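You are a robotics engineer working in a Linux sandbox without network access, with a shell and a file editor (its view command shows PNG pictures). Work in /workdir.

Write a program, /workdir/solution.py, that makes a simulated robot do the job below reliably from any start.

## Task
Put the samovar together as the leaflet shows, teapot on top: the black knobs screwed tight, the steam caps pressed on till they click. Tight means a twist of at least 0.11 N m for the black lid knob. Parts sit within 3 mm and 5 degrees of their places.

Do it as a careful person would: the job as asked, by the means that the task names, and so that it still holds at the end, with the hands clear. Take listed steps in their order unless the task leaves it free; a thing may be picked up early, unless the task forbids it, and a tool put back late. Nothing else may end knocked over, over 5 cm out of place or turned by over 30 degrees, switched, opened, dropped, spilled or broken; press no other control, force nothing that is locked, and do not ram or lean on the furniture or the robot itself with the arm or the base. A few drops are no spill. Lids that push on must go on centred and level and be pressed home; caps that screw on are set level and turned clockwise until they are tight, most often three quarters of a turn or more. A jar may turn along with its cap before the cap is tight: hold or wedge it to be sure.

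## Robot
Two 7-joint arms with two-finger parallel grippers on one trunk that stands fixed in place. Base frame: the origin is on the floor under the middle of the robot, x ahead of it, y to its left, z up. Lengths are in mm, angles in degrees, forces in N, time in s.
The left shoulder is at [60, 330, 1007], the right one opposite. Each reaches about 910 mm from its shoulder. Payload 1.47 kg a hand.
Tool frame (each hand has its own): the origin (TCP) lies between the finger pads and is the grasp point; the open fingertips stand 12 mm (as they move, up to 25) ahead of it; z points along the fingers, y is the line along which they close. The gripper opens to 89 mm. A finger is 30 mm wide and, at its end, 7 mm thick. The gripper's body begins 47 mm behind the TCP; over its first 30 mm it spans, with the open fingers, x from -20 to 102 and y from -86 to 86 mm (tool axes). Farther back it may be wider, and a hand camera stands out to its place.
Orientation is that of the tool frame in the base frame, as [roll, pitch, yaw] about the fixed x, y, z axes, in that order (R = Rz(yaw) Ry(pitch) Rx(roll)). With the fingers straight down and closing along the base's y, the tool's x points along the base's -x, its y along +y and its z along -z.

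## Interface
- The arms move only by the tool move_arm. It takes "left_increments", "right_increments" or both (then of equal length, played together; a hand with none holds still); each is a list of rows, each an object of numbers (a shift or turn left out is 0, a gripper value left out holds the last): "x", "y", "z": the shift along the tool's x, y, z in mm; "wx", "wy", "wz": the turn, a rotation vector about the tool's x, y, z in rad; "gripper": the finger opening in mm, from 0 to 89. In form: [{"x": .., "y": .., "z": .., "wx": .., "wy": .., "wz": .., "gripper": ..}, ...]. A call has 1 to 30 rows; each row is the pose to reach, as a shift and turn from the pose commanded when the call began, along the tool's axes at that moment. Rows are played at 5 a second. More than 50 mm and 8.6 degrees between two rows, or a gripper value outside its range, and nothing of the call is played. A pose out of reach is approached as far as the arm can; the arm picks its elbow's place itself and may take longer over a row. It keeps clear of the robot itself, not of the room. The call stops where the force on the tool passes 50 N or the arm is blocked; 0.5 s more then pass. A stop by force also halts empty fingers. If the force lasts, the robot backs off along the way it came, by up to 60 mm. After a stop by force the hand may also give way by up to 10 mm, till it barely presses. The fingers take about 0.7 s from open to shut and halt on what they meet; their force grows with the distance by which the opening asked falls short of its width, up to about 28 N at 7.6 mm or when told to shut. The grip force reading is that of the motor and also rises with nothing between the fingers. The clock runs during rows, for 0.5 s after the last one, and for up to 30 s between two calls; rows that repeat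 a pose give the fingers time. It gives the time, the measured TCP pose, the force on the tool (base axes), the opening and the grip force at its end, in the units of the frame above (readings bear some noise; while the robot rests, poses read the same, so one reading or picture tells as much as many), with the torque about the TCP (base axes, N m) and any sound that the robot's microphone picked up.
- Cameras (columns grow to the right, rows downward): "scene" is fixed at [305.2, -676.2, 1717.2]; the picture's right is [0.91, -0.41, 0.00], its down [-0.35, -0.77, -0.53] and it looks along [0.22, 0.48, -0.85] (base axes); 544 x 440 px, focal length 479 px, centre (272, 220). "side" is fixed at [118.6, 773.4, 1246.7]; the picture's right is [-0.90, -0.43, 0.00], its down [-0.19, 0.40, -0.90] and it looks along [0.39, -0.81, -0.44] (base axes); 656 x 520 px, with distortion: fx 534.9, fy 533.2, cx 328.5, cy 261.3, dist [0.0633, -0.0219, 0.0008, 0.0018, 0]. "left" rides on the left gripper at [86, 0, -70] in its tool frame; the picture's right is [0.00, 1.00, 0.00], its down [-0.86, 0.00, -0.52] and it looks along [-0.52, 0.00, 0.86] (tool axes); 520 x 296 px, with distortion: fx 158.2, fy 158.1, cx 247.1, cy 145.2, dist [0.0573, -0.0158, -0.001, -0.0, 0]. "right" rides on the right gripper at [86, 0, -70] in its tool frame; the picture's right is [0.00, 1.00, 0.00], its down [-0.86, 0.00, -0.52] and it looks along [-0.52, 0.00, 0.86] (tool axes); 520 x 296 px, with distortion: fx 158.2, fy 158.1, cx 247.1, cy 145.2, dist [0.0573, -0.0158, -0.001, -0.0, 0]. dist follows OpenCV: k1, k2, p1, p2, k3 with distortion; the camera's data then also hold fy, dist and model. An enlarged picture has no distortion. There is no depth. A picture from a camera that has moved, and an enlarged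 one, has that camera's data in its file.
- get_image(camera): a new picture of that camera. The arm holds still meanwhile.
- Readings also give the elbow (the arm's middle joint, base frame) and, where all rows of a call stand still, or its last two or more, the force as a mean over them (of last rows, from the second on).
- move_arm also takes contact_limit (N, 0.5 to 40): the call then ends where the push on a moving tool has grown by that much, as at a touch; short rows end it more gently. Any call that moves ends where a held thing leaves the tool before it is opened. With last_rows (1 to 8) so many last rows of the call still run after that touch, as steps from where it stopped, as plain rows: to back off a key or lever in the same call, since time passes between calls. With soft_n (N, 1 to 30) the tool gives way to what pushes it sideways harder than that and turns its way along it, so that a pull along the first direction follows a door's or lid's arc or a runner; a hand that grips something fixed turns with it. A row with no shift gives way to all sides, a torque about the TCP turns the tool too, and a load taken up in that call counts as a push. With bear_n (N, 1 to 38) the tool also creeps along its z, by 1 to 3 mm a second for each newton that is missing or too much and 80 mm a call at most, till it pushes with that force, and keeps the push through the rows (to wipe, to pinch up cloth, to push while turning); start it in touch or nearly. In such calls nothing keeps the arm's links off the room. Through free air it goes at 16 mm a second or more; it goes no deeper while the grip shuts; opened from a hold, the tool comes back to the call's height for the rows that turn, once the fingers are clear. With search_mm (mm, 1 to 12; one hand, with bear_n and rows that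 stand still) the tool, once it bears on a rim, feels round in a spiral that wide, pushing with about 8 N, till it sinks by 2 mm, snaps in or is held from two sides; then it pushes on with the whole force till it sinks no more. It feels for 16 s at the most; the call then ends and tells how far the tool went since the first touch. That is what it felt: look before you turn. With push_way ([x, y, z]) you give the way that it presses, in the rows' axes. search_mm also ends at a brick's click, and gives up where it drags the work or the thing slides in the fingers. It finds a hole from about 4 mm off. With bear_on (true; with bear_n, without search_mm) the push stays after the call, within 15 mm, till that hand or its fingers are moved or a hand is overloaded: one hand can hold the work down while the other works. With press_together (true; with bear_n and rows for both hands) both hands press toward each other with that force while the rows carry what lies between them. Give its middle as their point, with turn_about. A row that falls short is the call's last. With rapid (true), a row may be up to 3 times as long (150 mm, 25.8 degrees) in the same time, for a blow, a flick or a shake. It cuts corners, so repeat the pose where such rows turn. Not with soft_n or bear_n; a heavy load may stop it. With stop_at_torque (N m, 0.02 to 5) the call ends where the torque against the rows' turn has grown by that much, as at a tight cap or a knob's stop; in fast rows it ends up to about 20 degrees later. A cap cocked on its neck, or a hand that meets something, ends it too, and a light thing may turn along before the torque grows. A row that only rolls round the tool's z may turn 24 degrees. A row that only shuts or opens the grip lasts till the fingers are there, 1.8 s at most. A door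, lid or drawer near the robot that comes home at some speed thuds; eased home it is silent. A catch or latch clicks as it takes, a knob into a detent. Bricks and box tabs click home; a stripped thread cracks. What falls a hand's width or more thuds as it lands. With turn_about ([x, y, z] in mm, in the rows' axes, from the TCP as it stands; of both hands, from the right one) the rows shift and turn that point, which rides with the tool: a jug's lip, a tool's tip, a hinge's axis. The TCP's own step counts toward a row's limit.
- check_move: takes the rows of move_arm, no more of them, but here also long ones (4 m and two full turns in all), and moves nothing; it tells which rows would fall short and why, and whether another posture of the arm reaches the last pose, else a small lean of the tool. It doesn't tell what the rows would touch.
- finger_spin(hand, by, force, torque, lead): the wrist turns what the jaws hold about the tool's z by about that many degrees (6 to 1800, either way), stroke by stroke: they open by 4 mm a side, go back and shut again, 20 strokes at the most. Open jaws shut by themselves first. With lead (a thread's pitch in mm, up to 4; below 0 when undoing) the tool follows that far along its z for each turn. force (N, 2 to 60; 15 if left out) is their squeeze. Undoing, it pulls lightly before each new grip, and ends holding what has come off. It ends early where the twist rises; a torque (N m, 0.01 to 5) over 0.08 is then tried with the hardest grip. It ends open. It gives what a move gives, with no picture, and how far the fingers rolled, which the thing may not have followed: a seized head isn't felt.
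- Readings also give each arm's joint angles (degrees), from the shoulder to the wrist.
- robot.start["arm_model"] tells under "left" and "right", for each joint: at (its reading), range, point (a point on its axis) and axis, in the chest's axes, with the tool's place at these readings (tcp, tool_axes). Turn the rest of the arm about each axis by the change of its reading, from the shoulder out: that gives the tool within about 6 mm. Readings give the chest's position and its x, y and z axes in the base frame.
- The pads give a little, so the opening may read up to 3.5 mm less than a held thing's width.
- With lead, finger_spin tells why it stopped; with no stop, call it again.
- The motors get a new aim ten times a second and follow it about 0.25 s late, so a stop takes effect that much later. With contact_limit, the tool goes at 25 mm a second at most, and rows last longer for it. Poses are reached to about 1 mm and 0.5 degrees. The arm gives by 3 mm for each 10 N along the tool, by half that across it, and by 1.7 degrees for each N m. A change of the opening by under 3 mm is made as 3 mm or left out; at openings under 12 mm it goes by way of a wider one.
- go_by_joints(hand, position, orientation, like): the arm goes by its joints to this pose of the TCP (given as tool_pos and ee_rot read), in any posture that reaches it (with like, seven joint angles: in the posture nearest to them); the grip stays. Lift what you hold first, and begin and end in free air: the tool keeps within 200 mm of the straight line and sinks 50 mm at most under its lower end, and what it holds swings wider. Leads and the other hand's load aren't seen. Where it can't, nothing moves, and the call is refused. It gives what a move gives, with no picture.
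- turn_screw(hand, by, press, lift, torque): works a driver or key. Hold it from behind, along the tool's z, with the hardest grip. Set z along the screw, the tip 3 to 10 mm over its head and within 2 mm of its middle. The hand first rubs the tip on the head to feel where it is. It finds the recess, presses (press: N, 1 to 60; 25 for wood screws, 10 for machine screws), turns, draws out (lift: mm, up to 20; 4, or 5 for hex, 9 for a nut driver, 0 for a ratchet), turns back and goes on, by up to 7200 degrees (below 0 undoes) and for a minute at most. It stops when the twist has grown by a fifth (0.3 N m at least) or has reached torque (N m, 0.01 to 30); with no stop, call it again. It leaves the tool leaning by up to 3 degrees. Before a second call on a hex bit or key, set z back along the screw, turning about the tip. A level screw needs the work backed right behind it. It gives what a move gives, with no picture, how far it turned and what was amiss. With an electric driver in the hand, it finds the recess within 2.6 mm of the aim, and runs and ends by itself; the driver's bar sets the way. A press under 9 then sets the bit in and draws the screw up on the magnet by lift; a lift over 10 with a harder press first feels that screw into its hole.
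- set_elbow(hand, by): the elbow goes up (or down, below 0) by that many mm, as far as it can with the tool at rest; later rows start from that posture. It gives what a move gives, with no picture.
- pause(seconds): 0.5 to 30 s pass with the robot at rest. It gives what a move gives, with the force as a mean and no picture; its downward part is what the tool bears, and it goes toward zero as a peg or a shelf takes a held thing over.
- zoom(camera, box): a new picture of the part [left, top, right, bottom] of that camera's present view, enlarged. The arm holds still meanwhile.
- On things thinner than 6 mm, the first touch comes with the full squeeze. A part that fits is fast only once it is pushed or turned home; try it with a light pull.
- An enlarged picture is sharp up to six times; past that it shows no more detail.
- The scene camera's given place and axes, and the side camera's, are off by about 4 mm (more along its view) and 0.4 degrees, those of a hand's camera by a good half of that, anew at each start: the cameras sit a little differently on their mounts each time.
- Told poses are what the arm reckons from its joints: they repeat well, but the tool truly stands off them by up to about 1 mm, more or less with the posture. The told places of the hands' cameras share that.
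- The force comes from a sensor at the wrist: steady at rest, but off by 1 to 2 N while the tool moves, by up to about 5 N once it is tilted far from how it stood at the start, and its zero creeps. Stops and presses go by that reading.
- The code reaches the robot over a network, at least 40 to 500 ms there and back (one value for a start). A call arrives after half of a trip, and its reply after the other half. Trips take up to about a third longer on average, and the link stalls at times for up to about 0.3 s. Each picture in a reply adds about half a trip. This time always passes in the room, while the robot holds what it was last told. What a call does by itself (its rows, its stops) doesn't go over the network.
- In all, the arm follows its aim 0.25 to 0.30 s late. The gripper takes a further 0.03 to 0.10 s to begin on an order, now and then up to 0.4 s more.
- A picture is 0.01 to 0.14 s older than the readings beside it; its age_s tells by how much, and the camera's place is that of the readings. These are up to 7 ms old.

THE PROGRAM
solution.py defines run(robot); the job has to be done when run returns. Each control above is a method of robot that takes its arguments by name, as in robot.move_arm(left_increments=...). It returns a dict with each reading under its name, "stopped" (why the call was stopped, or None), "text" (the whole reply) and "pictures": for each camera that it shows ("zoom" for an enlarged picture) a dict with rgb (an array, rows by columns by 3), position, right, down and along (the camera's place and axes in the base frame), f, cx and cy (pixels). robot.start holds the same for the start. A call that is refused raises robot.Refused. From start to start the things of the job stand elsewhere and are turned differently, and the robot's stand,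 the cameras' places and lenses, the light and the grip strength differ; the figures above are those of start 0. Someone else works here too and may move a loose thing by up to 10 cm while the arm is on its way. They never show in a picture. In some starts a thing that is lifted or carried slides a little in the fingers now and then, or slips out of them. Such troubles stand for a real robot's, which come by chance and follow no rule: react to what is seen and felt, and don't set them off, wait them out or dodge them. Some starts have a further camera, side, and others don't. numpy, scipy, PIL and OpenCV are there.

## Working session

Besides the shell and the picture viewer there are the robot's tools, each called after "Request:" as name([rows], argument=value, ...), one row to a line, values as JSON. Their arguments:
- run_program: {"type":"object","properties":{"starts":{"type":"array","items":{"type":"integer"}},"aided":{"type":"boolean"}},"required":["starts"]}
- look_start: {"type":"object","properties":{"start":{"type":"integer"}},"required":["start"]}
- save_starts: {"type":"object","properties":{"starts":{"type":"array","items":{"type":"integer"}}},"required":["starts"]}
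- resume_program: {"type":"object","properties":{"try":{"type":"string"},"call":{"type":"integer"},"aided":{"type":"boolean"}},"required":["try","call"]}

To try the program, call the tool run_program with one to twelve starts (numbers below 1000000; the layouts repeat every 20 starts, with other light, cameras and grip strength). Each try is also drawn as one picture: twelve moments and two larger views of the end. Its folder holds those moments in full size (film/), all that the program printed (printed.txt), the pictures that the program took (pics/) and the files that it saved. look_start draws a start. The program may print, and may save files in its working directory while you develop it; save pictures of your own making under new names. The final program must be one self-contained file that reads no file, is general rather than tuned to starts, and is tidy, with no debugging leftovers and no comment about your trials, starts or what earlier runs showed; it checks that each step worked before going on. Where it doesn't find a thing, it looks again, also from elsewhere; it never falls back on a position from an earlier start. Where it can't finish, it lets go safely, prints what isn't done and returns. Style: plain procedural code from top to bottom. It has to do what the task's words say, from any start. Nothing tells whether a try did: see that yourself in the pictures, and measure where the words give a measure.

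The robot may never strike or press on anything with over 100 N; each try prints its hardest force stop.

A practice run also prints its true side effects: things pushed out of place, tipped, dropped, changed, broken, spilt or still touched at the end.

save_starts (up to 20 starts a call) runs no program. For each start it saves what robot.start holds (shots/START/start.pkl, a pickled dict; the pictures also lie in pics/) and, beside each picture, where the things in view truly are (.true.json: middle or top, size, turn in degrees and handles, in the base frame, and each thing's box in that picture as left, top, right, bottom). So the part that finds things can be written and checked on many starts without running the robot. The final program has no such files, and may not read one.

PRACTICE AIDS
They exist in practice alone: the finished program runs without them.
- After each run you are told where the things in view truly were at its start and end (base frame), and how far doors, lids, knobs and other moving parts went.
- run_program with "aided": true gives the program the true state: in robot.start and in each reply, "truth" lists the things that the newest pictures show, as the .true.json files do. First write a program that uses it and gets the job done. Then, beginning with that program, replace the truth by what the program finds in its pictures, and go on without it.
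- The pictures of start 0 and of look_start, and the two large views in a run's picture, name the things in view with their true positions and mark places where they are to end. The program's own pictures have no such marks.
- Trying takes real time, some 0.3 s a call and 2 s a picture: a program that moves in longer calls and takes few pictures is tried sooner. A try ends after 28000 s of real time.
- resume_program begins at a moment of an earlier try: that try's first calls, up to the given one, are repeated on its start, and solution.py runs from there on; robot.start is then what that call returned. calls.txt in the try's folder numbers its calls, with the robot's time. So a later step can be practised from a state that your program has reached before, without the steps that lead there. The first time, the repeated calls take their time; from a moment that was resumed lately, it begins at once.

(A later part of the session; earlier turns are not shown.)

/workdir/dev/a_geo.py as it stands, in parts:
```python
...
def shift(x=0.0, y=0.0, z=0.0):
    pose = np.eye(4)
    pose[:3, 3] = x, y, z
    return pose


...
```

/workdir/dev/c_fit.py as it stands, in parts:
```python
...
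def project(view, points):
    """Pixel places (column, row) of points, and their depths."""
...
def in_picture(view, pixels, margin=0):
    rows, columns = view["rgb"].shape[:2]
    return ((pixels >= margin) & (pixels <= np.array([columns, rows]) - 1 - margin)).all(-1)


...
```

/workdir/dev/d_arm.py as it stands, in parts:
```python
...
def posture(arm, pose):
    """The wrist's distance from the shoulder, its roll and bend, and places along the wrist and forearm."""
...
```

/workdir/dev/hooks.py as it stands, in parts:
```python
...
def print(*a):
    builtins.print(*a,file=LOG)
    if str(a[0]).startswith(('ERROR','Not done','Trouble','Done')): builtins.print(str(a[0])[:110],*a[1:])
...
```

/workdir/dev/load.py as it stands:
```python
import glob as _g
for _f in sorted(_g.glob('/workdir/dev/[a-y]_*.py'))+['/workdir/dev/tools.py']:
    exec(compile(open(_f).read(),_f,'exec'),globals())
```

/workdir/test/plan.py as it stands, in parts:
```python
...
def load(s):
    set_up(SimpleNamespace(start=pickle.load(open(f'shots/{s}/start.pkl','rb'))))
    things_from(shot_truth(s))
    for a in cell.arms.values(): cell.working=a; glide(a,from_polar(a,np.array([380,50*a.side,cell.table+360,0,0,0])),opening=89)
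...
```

```bash
cd /workdir && cat dev/e_find.py
```

```text
# ---------------------------------------------------------------- finding things by their colours

# How much a pixel speaks for a material. The pixel is: hidden, table, shade, dark, light, yellow, red, brown, green.
EVIDENCE = {
    "brass": (0, -1, -0.2, -0.1, 0.0, 1.0, -0.2, -0.2, -0.3),
    "copper": (0, -1, 0.1, 0.0, -0.3, -0.5, 1.0, 0.4, -1.0),
    "brown": (0, -1, 0.0, 0.1, -0.2, -1.0, 0.2, 1.0, -1.0),
    "black": (0, -1, 0.5, 1.0, 0.2, -0.5, -1.0, -0.4, -0.5),
    "steel": (0, -0.5, 0.1, 0.3, 1.0, -0.5, -1.0, -0.5, -0.7),
    "green": (0, -1, 0.0, 0.0, 0.2, -0.7, -1.0, -1.0, 1.0),
    "paper": (0, -4, -2.0, 0.5, 1.0, 0.3, 0.3, 0.3, 0.3),
}
WEIGHTS = np.array(list(EVIDENCE.values()), np.float32)
SIZES = {name: float(np.prod(np.ptp(cloud, axis=0)) ** (1 / 3)) for name, cloud in CLOUDS.items()}


def skin(solids, spacing):
    """Points all over the solids, each with the number of its material."""
    points = [surface([item], spacing) for item in solids]
    return np.vstack(points), np.repeat([list(EVIDENCE).index(item["colour"]) for item in solids],
                                        [len(each) for each in points])


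SKINS = {name: skin(solids, SIZES[name] / 16) for name, solids in SHAPES.items()}


def tints(view):
    """Each pixel's brightness, redness and greenness, on a scale of ratios."""
    logs = np.log(cv2.GaussianBlur(view["rgb"].astype(np.float32), (0, 0), 0.8) + 6)
    return logs @ np.array([[1 / 3, 1, -0.5], [1 / 3, 0, 1], [1 / 3, -1, -0.5]], np.float32)


def table_grid(low, high, spacing):
    steps = [np.arange(start, end, spacing) for start, end in zip(low, high)]
    return np.stack(np.meshgrid(*steps, [cell.table]), -1)[:, :, 0]


def table_tint(views):
    """The tint of the blue table top in a camera's pictures."""
    grid, seen = table_grid((200, -600), (850, 600), 8).reshape(-1, 3), []
    for view in views:
        pixels, depth = project(view, grid)
        seen.append(sample(tints(view), pixels[in_picture(view, pixels) & (depth > 50)]))
    seen = np.vstack(seen)
    seen = seen[seen[:, 0] > np.percentile(seen[:, 0], 20)]
    bluest = np.median(seen[seen[:, 1] < np.percentile(seen[:, 1], 40)], axis=0)
    return np.median(seen[(abs(seen - bluest) < (0.4, 0.12, 0.05)).all(1)], axis=0)


def pixel_kinds(view):
    if "kinds" not in view:
        bright, red, green = np.moveaxis(tints(view) - view["arm"].tint, -1, 0)
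        plain = (abs(red) < 0.17) & (abs(green) < 0.055)
        tests = [plain & (bright > -0.45), plain, (green > 0.055) & (red < 0.3),
                 (red > 0.45) & (green > 0.045) | (red > 0.3) & (green > 0.09), (red > 0.75) & (green <= 0.045),
                 (red > 0.25) & (green < -0.04), bright < -0.35]
        view["kinds"] = np.select(tests, [1, 2, 8, 5, 6, 7, 3], 4).astype(np.uint8)
    return view["kinds"]


def measure_table(views):
    """Note how far the table top reaches."""
    grid = table_grid((0, -1000), (1200, 1000), 5)
    blue = np.zeros(grid.shape[:2], bool)
    for view in views:
        pixels, depth = project(view, grid)
        blue |= in_picture(view, pixels) & (depth > 50) & (sample(np.float32(pixel_kinds(view) == 1), pixels) > 0.9)
    patches = ndimage.label(ndimage.binary_opening(blue, iterations=3))[0]
    top = grid[patches == np.bincount(patches.ravel())[1:].argmax() + 1]
    cell.top = np.percentile(top[:, :2], [0.2, 99.8], axis=0)


def rays(view, pixels, height):
    """Where the rays through pixels meet a level."""
    local = np.concatenate([(pixels + 0.5 - (view["cx"], view["cy"])) / view["f"], np.ones_like(pixels[..., :1])], -1)
    ways, eye = local @ view["camera"][:3, :3].T, view["camera"][:3, 3]
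    return eye + ways * (height - eye[2]) / np.minimum(ways[..., 2:], -1e-3)


def unexplained(view, known):
    """The kinds of the pixels that show the table, or something on it that is not among the known things."""
    rows, columns = view["rgb"].shape[:2]
    spots = rays(view, np.stack(np.meshgrid(np.arange(columns), np.arange(rows)), -1), cell.table)[..., :2]
    covered = np.uint8(((spots < cell.top[0] + 4) | (spots > cell.top[1] - 4)).any(-1))
    for item in view["hand"] + [item for thing in known for item in posed(SHAPES[thing.name], thing.pose)]:
        pixels, depth = project(view, surface([item], 15))
        if (depth > 15).any():
            hull = cv2.convexHull(np.int32(pixels[depth > 15].clip(-5000, 5000)))
            cv2.fillConvexPoly(covered, hull, 1)
            cv2.polylines(covered, [hull], True, 1, 6)
    return pixel_kinds(view) * (1 - covered)


def agreement(scenes, name, pose, shifts):
    """For each shift of a thing, how much its pixels speak for it, and how many of them tell anything."""
    points, materials = place(pose, SKINS[name][0]), SKINS[name][1]
    total, count = np.zeros(len(shifts)), np.zeros(len(shifts))
    for view, kinds in scenes:
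        pixels, depth = project(view, points)
        if not in_picture(view, pixels).any() or depth.min() < 20:
            continue
        order = np.argsort(depth)
        cells = np.floor(pixels[order] * depth.mean() / view["f"] * 10 / SIZES[name]) @ (1, 4096)
        _, first, members = np.unique(cells, return_index=True, return_counts=True)
        front = order[first[members > 1]]
        spots = project(view, points[front] + shifts[:, None])[0]
        index = np.round(spots).astype(int).clip(0, np.array(kinds.shape[::-1]) - 1)
        seen = kinds[index[..., 1], index[..., 0]] * in_picture(view, spots)
        total += WEIGHTS[materials[front], seen].sum(1)
        count += (seen > 0).sum(1)
    return total, count


def likely_spots(scenes, name, height):
    """Places at a height over which a thing's colours show, the clearest first."""
    weights, found = WEIGHTS[np.unique(SKINS[name][1])].max(0).clip(-0.3), []
    for view, kinds in scenes:
        width = int(0.7 * SIZES[name] * view["f"] / (view["camera"][2, 3] - cell.table)) | 1
        image = cv2.blur(cv2.blur(weights[kinds], (width, width)), (width // 2 | 1, width // 2 | 1))
        peaks = np.argwhere((image == ndimage.maximum_filter(image, 2 * width)) & (image > 0.12))
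        found += [(image[row, column], rays(view, np.array([column, row]), height)) for row, column in peaks]
    spots = []
    for _, spot in sorted(found, key=lambda item: -item[0]):
        if over_table(spot) and all(length(spot - other) > 0.4 * SIZES[name] for other in spots):
            spots.append(spot)
    return spots[:7]


def resting(name, pose):
    """The pose raised or lowered until the thing touches the table."""
    return raised(pose, cell.table - place(pose, CLOUDS[name])[:, 2].min())


def rests(name):
    """The ways in which a thing can lie on a table, upright first."""
    cloud = CLOUDS[name] - CLOUDS[name].mean(0)
    azimuths = range(0, 360, 15) if SYMMETRY[name] < ROUND else [0]
    poses = [[turn(y=tilt) @ turn(z=azimuth) for azimuth in azimuths] for tilt in range(0, 181, 2)]
    heights = np.array([[-(cloud @ pose[2, :3]).min() for pose in row] for row in poses])
    found = [np.eye(4)]
    for row, column in np.argwhere(heights <= ndimage.minimum_filter(heights, (9, 5), mode=("nearest", "wrap"))):
        if all(poses[row][column][2] @ (other @ turn(z=360 / SYMMETRY[name] * half))[2] < 0.97
               for other in found for half in (0, 1)):
            found.append(poses[row][column])
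    return found


def shift_grid(reach, count):
    steps = np.linspace(-reach, reach, count)
    return np.stack(np.meshgrid(steps, steps, [0.0]), -1).reshape(-1, 3)


def best_placing(scenes, name, poses, reach):
    """Of the poses, each shifted about by up to reach, the one that the colours speak for most."""
    shifts = shift_grid(reach, 9)
    scores = np.array([agreement(scenes, name, pose, shifts)[0] for pose in poses])
    which, where = np.unravel_index(scores.argmax(), scores.shape)
    return scores.max(), shift(*shifts[where]) @ poses[which]


def steel_round(views, pose):
    """For each turn of the lid (every 2 degrees), how much steel shows where its studs would be. Glare tells nothing."""
    stud = surface(SHAPES["lid"][1:2], 2)
    spots = np.array([place(pose @ turn(z=angle), stud[stud[:, 2] > 13]) for angle in range(0, 360, 2)])
    steel = np.zeros(len(spots))
    for view in views:
        pixels = project(view, spots)[0]
        seen, red = in_picture(view, pixels, 2), sample(tints(view)[..., 1], pixels)
        if seen.mean() > 0.5:
            paler = np.percentile(red[seen], 70) - red
            steel += (seen & (sample(view["rgb"], pixels).max(-1) < 245) & (paler > 0.5) & (paler < 1.2)).mean(1)
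    return steel.reshape(2, -1).sum(0)


def stud_turn(views, pose):
    return pose @ turn(z=2 * steel_round(views, pose).argmax())


def lay_on_edges(views, name, pose, slack, known):
    """Fit a thing that rests on the table to its edges in some views. Gives its pose and the share of edges found."""
    middle = place(pose, CLOUDS[name].mean(0))
    views = [view for view in views if in_picture(view, project(view, place(pose, CLOUDS[name]))[0]).mean() > 0.3]
    cover = [item for thing in known for item in posed(SHAPES[thing.name], thing.pose)]
    upright = lean(pose) < 5
    freedom = (slack, slack, 0 if upright and SYMMETRY[name] == ROUND else 6, 0 if upright else 3)
    level = np.cross(UP, pose[:3, 2]) / max(length(pose[:2, 2]), 1e-6)

    def varied(values):
        return resting(name, shift(*middle + (*values[:2], 0)) @ turn(z=values[2]) @ turn(*level * values[3])
                       @ shift(*-middle) @ pose)

    values, share = adjust(views, SHAPES[name], lambda values: [varied(values)] * len(views), freedom, cover)
    return varied(values), share


def guesses(scenes, name, fallen):
    """Poses of a thing that the colours speak for, the likeliest first; none is much like another."""
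    size, centre, options = SIZES[name], CLOUDS[name].mean(0), []
    for spot in likely_spots(scenes, name, cell.table + min(HEIGHTS[name], size) / 2):
        near = [(view, kinds) for view, kinds in scenes if in_picture(view, project(view, spot)[0], -size / 2)]
        for rest in rests(name) if fallen else [np.eye(4)]:
            angles = range(0, 360 // SYMMETRY[name] if lean(rest) % 180 < 1 else 360, 15)
            angles = range(-20, 21, 10) if name == "leaflet" else angles
            for first in range(0, len(angles), 6):
                poses = [resting(name, shift(*spot) @ turn(z=angle) @ rest @ shift(*-centre))
                         for angle in angles[first:first + 6]]
                pose = best_placing(near, name, poses, 0.6 * size)[1]
                for reach in (0.15 * size, 8) if size > 100 else (0.12 * size,):
                    poses = [swung(pose, place(pose, centre), angle) for angle in (0, -4, 4, -8, 8)]
                    score, pose = best_placing(near, name, poses, reach)
                options.append((score, pose))
    kept = []
    for _, pose in sorted(options, key=lambda option: -option[0]):
        axes = slice(2, 3) if SYMMETRY[name] == ROUND or name == "lid" else slice(0, 3)
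        if all(length(pose[:3, 3] - other[:3, 3]) > size / 3 or abs(pose - other)[:3, axes].max() > 0.3
               for other in kept):
            kept.append(pose)
    return kept


def scenes_of(views, known):
    return [(view, unexplained(view, known)) for view in views]


def judge(scenes, name, pose, slack, known):
    """Fit a thing to some scenes. Gives its pose, and how well edges and colours bear it out: 0 if they do not."""
    pose, share = lay_on_edges([view for view, _ in scenes], name, pose, slack, known)
    total, count = agreement(scenes, name, pose, np.zeros((1, 3)))
    colour = total[0] / (count[0] + 15)
    return pose, (colour + share) * (colour > 0.15 and share > 0.35)


def find(name, views, known, fallen, hints):
    """A thing's pose on the table, among what the known things leave unexplained in the views; or None."""
    def best_of(poses):
        return max((judge(scenes, name, pose, SIZES[name] / 8, known) for pose in poses), key=lambda each: each[1])

    scenes = scenes_of(views, known)
    poses = hints + guesses(scenes, name, fallen)[:12 if fallen else 4]
    if not poses:
        return None
    pose, merit = best_of(poses)
    if SIZES[name] > 100:
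        pose, merit = best_of([pose @ shift(y=offset) for offset in (0, -8, 8, -16, 16)]
                              + [swung(pose, place(pose, CLOUDS[name].mean(0)), angle) for angle in (-4, 4)])
    if name == "teapot":
        pose, merit = best_of([pose, resting(name, pose @ turn(z=180))])
    if not merit:
        return None
    return stud_turn(views, pose) if name == "lid" else pose
```

```bash
cd /workdir && cat dev/c_fit.py; grep -h "left the tool" runs/0{16,17,18,19,20,22}*/log.txt | grep "^    #" | sed 's/F\[.*\] o/o/' | cut -c1-130 | head -40
```

```text
# ---------------------------------------------------------------- fitting shapes to pictures

def project(view, points):
    """Pixel places (column, row) of points, and their depths."""
    local = place(inverse(view["camera"]), points)
    depth = local[..., 2]
    x, y = local[..., 0] / np.maximum(depth, 1), local[..., 1] / np.maximum(depth, 1)
    if view.get("dist") is not None:
        k1, k2, p1, p2, _ = view["dist"]
        square = np.minimum(x * x + y * y, 4)
        radial = 1 + k1 * square + k2 * square ** 2
        x, y = (x * radial + 2 * p1 * x * y + p2 * (square + 2 * x * x),
                y * radial + p1 * (square + 2 * y * y) + 2 * p2 * x * y)
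    return np.stack([view["cx"] + view["f"] * x, view["cy"] + view.get("fy", view["f"]) * y], -1) - 0.5, depth


def in_picture(view, pixels, margin=0):
    rows, columns = view["rgb"].shape[:2]
    return ((pixels >= margin) & (pixels <= np.array([columns, rows]) - 1 - margin)).all(-1)


def sample(image, pixels):
    flat = pixels.reshape(-1, 2).astype(np.float32)
    flat = np.vstack([flat, np.zeros((-len(flat) % 512, 2), np.float32)]).reshape(-1, 512, 2)
    values = cv2.remap(image, flat, None, cv2.INTER_LINEAR)
    return values.reshape(-1, *image.shape[2:])[:pixels[..., 0].size].reshape(pixels.shape[:-1] + image.shape[2:])


def slopes(view):
    """The picture's colour slopes along its columns and rows, in units of its grain."""
    if "slopes" not in view:
        image = cv2.GaussianBlur(np.sqrt(view["rgb"].astype(np.float32) + 8), (0, 0), 1.0)
        both = cv2.Sobel(image, cv2.CV_32F, 1, 0), cv2.Sobel(image, cv2.CV_32F, 0, 1)
        grain = max(float(np.percentile(np.linalg.norm(both[0], axis=2), 40)), 0.12)
        view["slopes"] = both[0] / grain, both[1] / grain
    return view["slopes"]


def edge_strength(view, pixels, normals):
    """How clearly (0 to 1) an edge with the given normal runs through each pixel."""
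    by_column, by_row = (sample(image, pixels) for image in slopes(view))
    across = np.linalg.norm(by_column * normals[..., :1] + by_row * normals[..., 1:], axis=-1)
    along = np.linalg.norm(by_row * normals[..., :1] - by_column * normals[..., 1:], axis=-1)
    return np.maximum(across - along, 0)


def edges_in_view(view, solids, pose, screens=(), spacing=5.0):
    """The visible edge points of solids at a pose (own frame), with their pixels and picture normals."""
    back = inverse(pose)
    eye = place(back, view["camera"][:3, 3])
    middle = solids[0]["at"][:3, 3] + [0, 0, bounds(solids[0])[1][2]]
    points, ways = visible_edges(solids, eye, spacing * length(eye - middle) / view["f"], posed(screens, back))
    pixels, depth = project(view, place(pose, points))
    way = project(view, place(pose, points + 0.2 * ways))[0] - pixels
    size = np.linalg.norm(way, axis=1)
    keep = (depth > 20) & (size > 0.04 * view["f"] / np.maximum(depth, 20)) & in_picture(view, pixels, 3)
    return points[keep], pixels[keep], (way[:, ::-1] * [1, -1])[keep] / size[keep, None]


def match_edges(view, pixels, normals, reach):
    """For each expected edge pixel, the offset along its normal of the edge in the picture, and a weight."""
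    offsets = np.arange(-reach, reach + 0.25, 0.5)
    spots = pixels[:, None] + offsets[:, None] * normals[:, None]
    along = normals[:, None, ::-1] * [1, -1]
    strength = sum(edge_strength(view, spots + step * along, normals[:, None]) for step in (-1.5, 0, 1.5)) / 3
    middle = strength[:, 1:-1]
    peaks = (middle >= strength[:, :-2]) & (middle > strength[:, 2:])
    merit = peaks * middle / (middle + 4) * np.exp(-(offsets[1:-1] / reach) ** 2)
    best, each = merit.argmax(1) + 1, np.arange(len(pixels))
    before, top, after = strength[each, best - 1], strength[each, best], strength[each, best + 1]
    fine = (0.25 * (before - after) / np.minimum(before - 2 * top + after, -1e-6)).clip(-0.25, 0.25)
    return offsets[best] + fine, (merit.max(1) > 0) * top ** 2 / (top ** 2 + 9)


def best_slide(view, pixels, normals, reach):
    """The slide in the picture, up to reach pixels, that lays the expected edges on real ones; and its merit."""
    if "edge maps" not in view:
        rows, columns = view["rgb"].shape[:2]
        grid = np.stack(np.meshgrid(np.arange(columns), np.arange(rows)), -1)
        maps = [edge_strength(view, grid, np.array([np.cos(angle), np.sin(angle)], np.float32))
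                for angle in np.arange(8) * np.pi / 8]
        view["edge maps"] = [cv2.GaussianBlur(each ** 2 / (each ** 2 + 16), (0, 0), 1.2) for each in maps]
    reach = int(reach) + 1
    maps = [np.pad(each, reach) for each in view["edge maps"]]
    kinds = np.round(np.arctan2(normals[:, 1], normals[:, 0]) / (np.pi / 8)).astype(int) % 8
    total = np.zeros((2 * reach + 1, 2 * reach + 1), np.float32)
    for kind, (column, row) in zip(kinds, np.round(pixels).astype(int)):
        total += maps[kind][row:row + 2 * reach + 1, column:column + 2 * reach + 1]
    row, column = np.unravel_index(total.argmax(), total.shape)
    return np.array([column, row]) - reach, total.max() / max(len(pixels), 30)


def adjust(views, solids, poses_of, freedom, screens=(), first=0.0):
    """Find the values for which poses_of(values), one pose of the solids for each view, lays them on their
    edges. freedom: how far from zero each value is likely to be. Gives the values and the share of edges found."""
    freedom = np.array(freedom, float)
    nudges = np.diag(freedom)[freedom > 0]
    scaled, share = (first / freedom.clip(1e-9))[freedom > 0], 0.0
    for reach in (7, 5, 3.5, 2.5, 2.5):
        poses = poses_of(scaled @ nudges)
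        nudged = [poses_of(scaled @ nudges + 0.01 * nudge) for nudge in nudges]
        effects, offsets, weights = [], [], []
        for index, view in enumerate(views):
            points, pixels, normals = edges_in_view(view, solids, poses[index], screens)
            if len(points) < 12:
                continue
            offset, weight = match_edges(view, pixels, normals, reach)
            slides = np.array([project(view, place(each[index], points))[0] - pixels for each in nudged])
            effects.append((slides * normals).sum(2).T * 100)
            offsets.append(offset)
            weights.append(weight)
        if not effects:
            return scaled @ nudges, 0.0
        effect, offset, weight = np.vstack(effects), np.concatenate(offsets), np.concatenate(weights)
        step = np.zeros(len(nudges))
        for _ in range(6):
            trust = weight / (1 + ((offset - effect @ step) / (0.3 * reach)) ** 2) ** 2 / 4
            step = np.linalg.solve(effect.T @ (effect * trust[:, None]) + np.eye(len(step)),
                                   effect.T @ (offset * trust) - scaled)
        scaled = scaled + step
        share = float((weight * (abs(offset - effect @ step) < 1.3)).mean())
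    return scaled @ nudges, share


def fit(view, solids, pose, freedom, screens=(), search=0.0, about=None):
    """Lay solids on their edges in a picture. freedom: how far the pose may be off along and about the axes of
    the frame about; search: how far (mm) to look round first. Gives the pose and the share of edges found."""
    about = shift(*pose[:3, 3]) if about is None else about
    first = np.zeros(6)

    def varied(step):
        return about @ moved(np.eye(4), first + step) @ inverse(about) @ pose

    if search:
        points, pixels, normals = edges_in_view(view, solids, pose, screens)
        if len(points) < 12:
            return pose, 0.0
        middle = place(pose, points.mean(0))
        pixel, depth = project(view, middle)
        slide = best_slide(view, pixels, normals, search * view["f"] / depth)[0]
        effect = (project(view, middle + (about[:3, :3] * freedom[:3]).T * 0.01)[0] - pixel).T * 100
        first[:3] = np.linalg.solve(effect.T @ effect + np.eye(3) * 0.1, effect.T @ slide) * freedom[:3]
    step, share = adjust([view], solids, lambda values: [varied(values)], freedom, screens)
    return varied(step), share


def best_fit(view, solids, poses, *arguments):
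    """The best of the fits from several first guesses."""
    return max((fit(view, solids, pose, *arguments) for pose in poses), key=lambda result: result[1])


def fit_mount(views, boiler):
    """From views of the boiler from several sides: how the camera really sits on its mount, and the boiler."""
    def poses_of(values):
        mount, pose = moved(np.eye(4), values[:6]), moved(boiler, np.r_[values[6:9], 0, 0, values[9]])
        return [view["camera"] @ inverse(view["camera"] @ mount) @ shift(*slack) @ pose
                for view, slack in zip(views, values[10:].reshape(-1, 3))]

    def misses(scaled):
        pixels = [project(view, place(pose, marks))[0] - project(view, place(seen, marks))[0]
                  for view, pose, seen in zip(views, poses_of(np.r_[scaled * freedom[:10], no_slack]), found)]
        return np.r_[np.ravel(pixels) / 2, scaled]

    marks, no_slack = [(0, 0, 175), (-110, 0, 100), (0, 0, 100)], np.zeros(3 * len(views))
    freedom = np.r_[2.5, 2.5, 5, [0.25] * 3, 20, 20, 0.7, 3, no_slack + 0.3]
    share, values = 0.0, np.zeros(len(freedom))
    for angle in (0, 0, -4, 4):
        found = [fit(view, BOILER, pose @ turn(z=angle), (5, 5, 5, 0, 0, 1), search=12)[0]
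                 for view, pose in zip(views, poses_of(values))]
        rough = np.r_[least_squares(misses, np.zeros(10), loss="soft_l1").x * freedom[:10], no_slack]
        fine, fine_share = adjust(views, BOILER, poses_of, freedom, first=rough)
        if fine_share > share:
            values, share = fine, fine_share
    return moved(np.eye(4), values[:6]), moved(boiler, np.r_[values[6:9], 0, 0, values[9]]), share
    #130 t279 move_arm left n19 {} p[486.0, 261.0, 965.5] o0.0 g16.7 stopped in row 6 (left hand): the held thing left the tool 
    #176 t451 move_arm right n16 {} p[714.0, -111.6, 1007.3] o0.0 g20.3 stopped in row 7 (right hand): the held thing left the too
    #91 t235 move_arm right n16 {} p[493.5, -285.4, 792.2] o0.0 g22.3 stopped in row 11 (right hand): the held thing left the tool
    #428 t906 move_arm left n20 {} p[326.2, 119.8, 1008.9] o51.5 g3.8 stopped in row 16 (left hand): the held thing left the tool 
    #547 t1144 move_arm right n20 {} p[308.3, -106.5, 858.6] o0.0 g22.9 stopped in row 4 (right hand): the held thing left the too
    #89 t257 move_arm right n2 {} p[476.2, -176.5, 812.4] o0.0 g20.7 stopped in row 2 (right hand): the held thing left the tool 
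    #514 t1226 move_arm left n20 {} p[322.2, -170.3, 1120.5] o0.0 g14.9 stopped in row 14 (left hand): the held thing left the too
    #456 t1004 move_arm right n19 {} p[384.5, -271.5, 977.0] o0.0 g21.8 stopped in row 8 (right hand): the held thing left the too
    #275 t612 move_arm left n2 {} p[526.1, 143.6, 909.8] o8.8 g22.5 stopped in row 2 (left hand): the held thing left the tool 
    #339 t725 move_arm left n17 {} p[375.6, 202.8, 949.3] o0.0 g21.8 stopped in row 6 (left hand): the held thing left the tool {'
    #820 t1605 move_arm left n17 {} p[494.6, 352.5, 849.6] o0.0 g15.7 stopped in row 8 (left hand): the held thing left the tool {
    #1002 t1982 move_arm left n19 {} p[495.3, 361.5, 849.8] o0.0 g13.8 stopped in row 6 (left hand): the held thing left the tool 
    #129 t298 move_arm left n2 {} p[722.5, 53.3, 914.2] o2.1 g3.4 stopped in row 2 (left hand): the held thing left the tool 
    #168 t391 move_arm left n11 {} p[336.4, 85.8, 885.0] o9.9 g28.3 stopped in row 9 (left hand): the held thing left the tool {'h
    #171 t402 move_arm left n20 {} p[599.2, 119.6, 985.5] o0.0 g16.3 stopped in row 18 (left hand): the held thing left the tool {
    #297 t670 move_arm left n20 {} p[373.4, 195.9, 850.4] o10.4 g3.3 stopped in row 5 (left hand): the held thing left the tool 
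    #650 t1378 move_arm left n20 {} p[399.7, 334.7, 878.2] o6.5 g2.4 stopped in row 8 (left hand): the held thing left the tool 
    #810 t1680 move_arm left n20 {} p[433.7, 481.8, 849.5] o6.5 g3.8 stopped in row 9 (left hand): the held thing left the tool 
    #969 t1990 move_arm left n2 {} p[427.7, 470.6, 820.3] o0.0 g21.8 stopped in row 2 (left hand): the held thing left the tool 
    #972 t1994 move_arm left n12 {} p[403.9, 510.9, 879.8] o0.0 g23.2 stopped in row 3 (left hand): the held thing left the tool 
    #83 t226 move_arm left n13 {} p[454.7, 57.4, 876.5] o0.0 g20.8 stopped in row 5 (left hand): the held thing left the tool 
    #237 t581 move_arm right n12 {} p[531.2, 15.0, 802.2] o0.0 g19.2 stopped in row 6 (right hand): the held thing left the tool 
    #576 t1275 move_arm left n2 {} p[473.5, 199.2, 776.2] o17.6 g3.3 stopped in row 2 (left hand): the held thing left the tool 
    #629 t1383 move_arm left n16 {} p[462.9, 167.3, 893.3] o0.0 g7.4 stopped in row 5 (left hand): the held thing left the tool 
    #699 t1527 move_arm right n4 {} p[393.6, -391.1, 906.7] o0.0 g19.8 stopped in row 3 (right hand): the held thing left the toolgrep: runs/016*/log.txt: No such file or directory
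grep: runs/017*/log.txt: No such file or directory
```

```bash
cd /workdir && grep -H "out of reach" runs/*/log.txt | sed "s/.*runs.//; s/runs\///; s/log.txt: *//; s/F\[.*out of reach, approached as far as the arm can//" | grep -v "022_start63" | cut -c1-230 | head -30; ls runs | wc -l; du -sh runs; df -h /workdir | tail -1
```

```text
018_start21/#127 t319 move_arm left n4 {} p[539.7, -53.8, 1099.1] ': 'row 3 (row 3: joint 1 at its end (1 is at the shoulder); short by 5.0 mm and 0.0 degrees)'}
018_start21/#128 t320 move_arm left n2 {} p[541.2, -53.2, 1099.8] ': 'row 1 (row 1: joint 1 at its end (1 is at the shoulder); short by 4.0 mm and 0.0 degrees)'}
018_start21/#131 t323 move_arm left n3 {} p[542.2, -53.1, 1098.0] ': 'row 1 (row 1: joint 1 at its end (1 is at the shoulder); short by 6.0 mm and 1.0 degrees)'}
018_start22/#89 t182 move_arm right n13 {} p[414.2, -470.7, 810.2] ': 'row 12 (row 12: joint 1, 7 at its end (1 is at the shoulder); short by 17.0 mm and 0.0 degrees)'}
018_start27/#160 t343 move_arm right n17 {} p[213.0, 54.7, 849.9] ': 'row 9 (row 9: the arm would meet the other arm; short by 18.0 mm and 0.0 degrees)'}
018_start27/#164 t346 move_arm right n2 {} p[212.5, 54.3, 869.1] ': 'row 1 (row 1: the arm would meet the other arm; short by 21.0 mm and 0.0 degrees)'}
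020_start47/#427 t1017 move_arm right n15 {} p[171.4, 188.1, 850.5] ': 'row 7 (row 7: the arm would meet the other arm; short by 20.0 mm and 0.0 degrees)'}
021_start54/#2 t110 set_elbow right n0 {'hand': 'right', 'by': 150} p[305.0, -621.7, 1100.3] ': 'row 1'}
60
4.8G	runs
/dev/vda        252G  6.4G   75G   8% /
```

```bash
cd /workdir && cat > /tmp/near.py <<'E'
exec(open('dev/load.py').read())
import glob,pickle
rows=[]
for f in glob.glob('runs/*/joints.pkl'):
    for n,name,h,p,r,j,e,t in pickle.load(open(f,'rb')):
        side=1 if h=='left' else -1
        arm=SimpleNamespace(shoulder=np.array([60,330*side,1007.]),side=side)
        T=shift(*p); T[:3,:3]=Rotation.from_euler('xyz',r,degrees=True).as_matrix()
        pl=posture(arm,T)[3]
        other=np.array([60,-330*side,1007.])
        rows.append((np.linalg.norm(pl[:2]-other,axis=1).min(), pl[:2,0].min(), f[5:17],n,h,pl[0].round(),pl[1].round()))
rows.sort(key=lambda r:r[0])
seen=set()
for r in rows:
    k=(r[2],r[3]//10)
    if k in seen: continue
    seen.add(k); print(round(r[0]),r[2:])
    if len(seen)>14: break
print()
rows=[r for r in rows if abs(r[6][1])<200]
rows.sort(key=lambda r:r[1]); seen=set()
for r in rows:
    k=(r[2],r[3]//10)
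    if k in seen: continue
    seen.add(k); print(round(r[1]),r[2:])
    if len(seen)>8: break
E
python /tmp/near.py
```

```text
171 ('022_start63/', 842, 'right', array([187., 241., 917.]), array([145., 191., 956.]))
171 ('022_start63/', 852, 'right', array([187., 241., 917.]), array([145., 191., 956.]))
173 ('020_start47/', 453, 'right', array([ 238.,  331., 1015.]), array([ 218.,  258., 1009.]))
173 ('022_start57/', 121, 'left', array([  61., -167.,  948.]), array([ 38., -99., 973.]))
195 ('022_start63/', 137, 'left', array([  81., -145.,  949.]), array([ 57., -76., 972.]))
197 ('022_start57/', 404, 'right', array([ 225.,  225., 1023.]), array([ 204.,  152., 1023.]))
200 ('020_start47/', 427, 'right', array([ 142.,  170., 1095.]), array([ 129.,   96., 1088.]))
205 ('022_start63/', 837, 'right', array([205., 209., 918.]), array([162., 159., 955.]))
213 ('022_start57/', 116, 'left', array([ 113., -136.,  936.]), array([ 87., -68., 959.]))
213 ('022_start63/', 782, 'left', array([ 117., -129., 1049.]), array([ 104.,  -54., 1048.]))
217 ('022_start57/', 108, 'left', array([ 125., -124., 1025.]), array([ 101.,  -57., 1052.]))
220 ('020_start47/', 510, 'left', array([ 232., -198., 1045.]), array([ 209., -127., 1035.]))
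226 ('018_start31/', 139, 'right', array([ 188.,  178., 1114.]), array([ 167.,  105., 1120.]))
226 ('018_start31/', 140, 'right', array([ 188.,  178., 1114.]), array([ 167.,  105., 1120.]))
227 ('022_start56/', 553, 'left', array([ 122., -129.,  922.]), array([ 98., -61., 945.]))

-13 ('022_start63/', 819, 'left', array([-13., -36., 933.]), array([ -3.,  38., 950.]))
-4 ('022_start63/', 795, 'left', array([ -4., -56., 930.]), array([  5.,  18., 946.]))
38 ('022_start57/', 121, 'left', array([  61., -167.,  948.]), array([ 38., -99., 973.]))
57 ('022_start63/', 137, 'left', array([  81., -145.,  949.]), array([ 57., -76., 972.]))
80 ('022_start63/', 789, 'left', array([  82.,  -71., 1002.]), array([  80.,    5., 1001.]))
83 ('022_start57/', 115, 'left', array([ 115., -123., 1046.]), array([  83.,  -56., 1060.]))
89 ('020_start47/', 426, 'right', array([ 100.,  -15., 1094.]), array([  89.,  -89., 1087.]))
98 ('022_start56/', 553, 'left', array([ 122., -129.,  922.]), array([ 98., -61., 945.]))
99 ('022_start66/', 194, 'right', array([ 144.,  -46., 1280.]), array([  99., -105., 1263.]))
```

```bash
cd /workdir && cat > /tmp/plug58.py <<'E'
exec(open('dev/load.py').read())
import pickle
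from PIL import Image
V=pickle.load(open('runs/022_start58/views.pkl','rb'))
ims=[]
for n,who,label,views,*rest in V:
    if who=='stock' and n in (22,30,52,56,65):
        best=None
        for v in views:
            px,d=project(v,np.array([[437,90,860.]]))
            if in_picture(v,px,40)[0]:
                e=v['camera'][:3,3]; s=np.hypot(e[0]-437,e[1]-90)
                if best is None or s<best[0]: best=s,v,px[0]
        s,v,px=best; c,r=px.astype(int)
        ims.append(cv2.resize(v['rgb'][r-40:r+40,c-40:c+40],None,fx=3,fy=3,interpolation=cv2.INTER_CUBIC))
Image.fromarray(np.hstack(ims)).save('pics/m.png')
E
python /tmp/plug58.py
```

```text
(no output)
```

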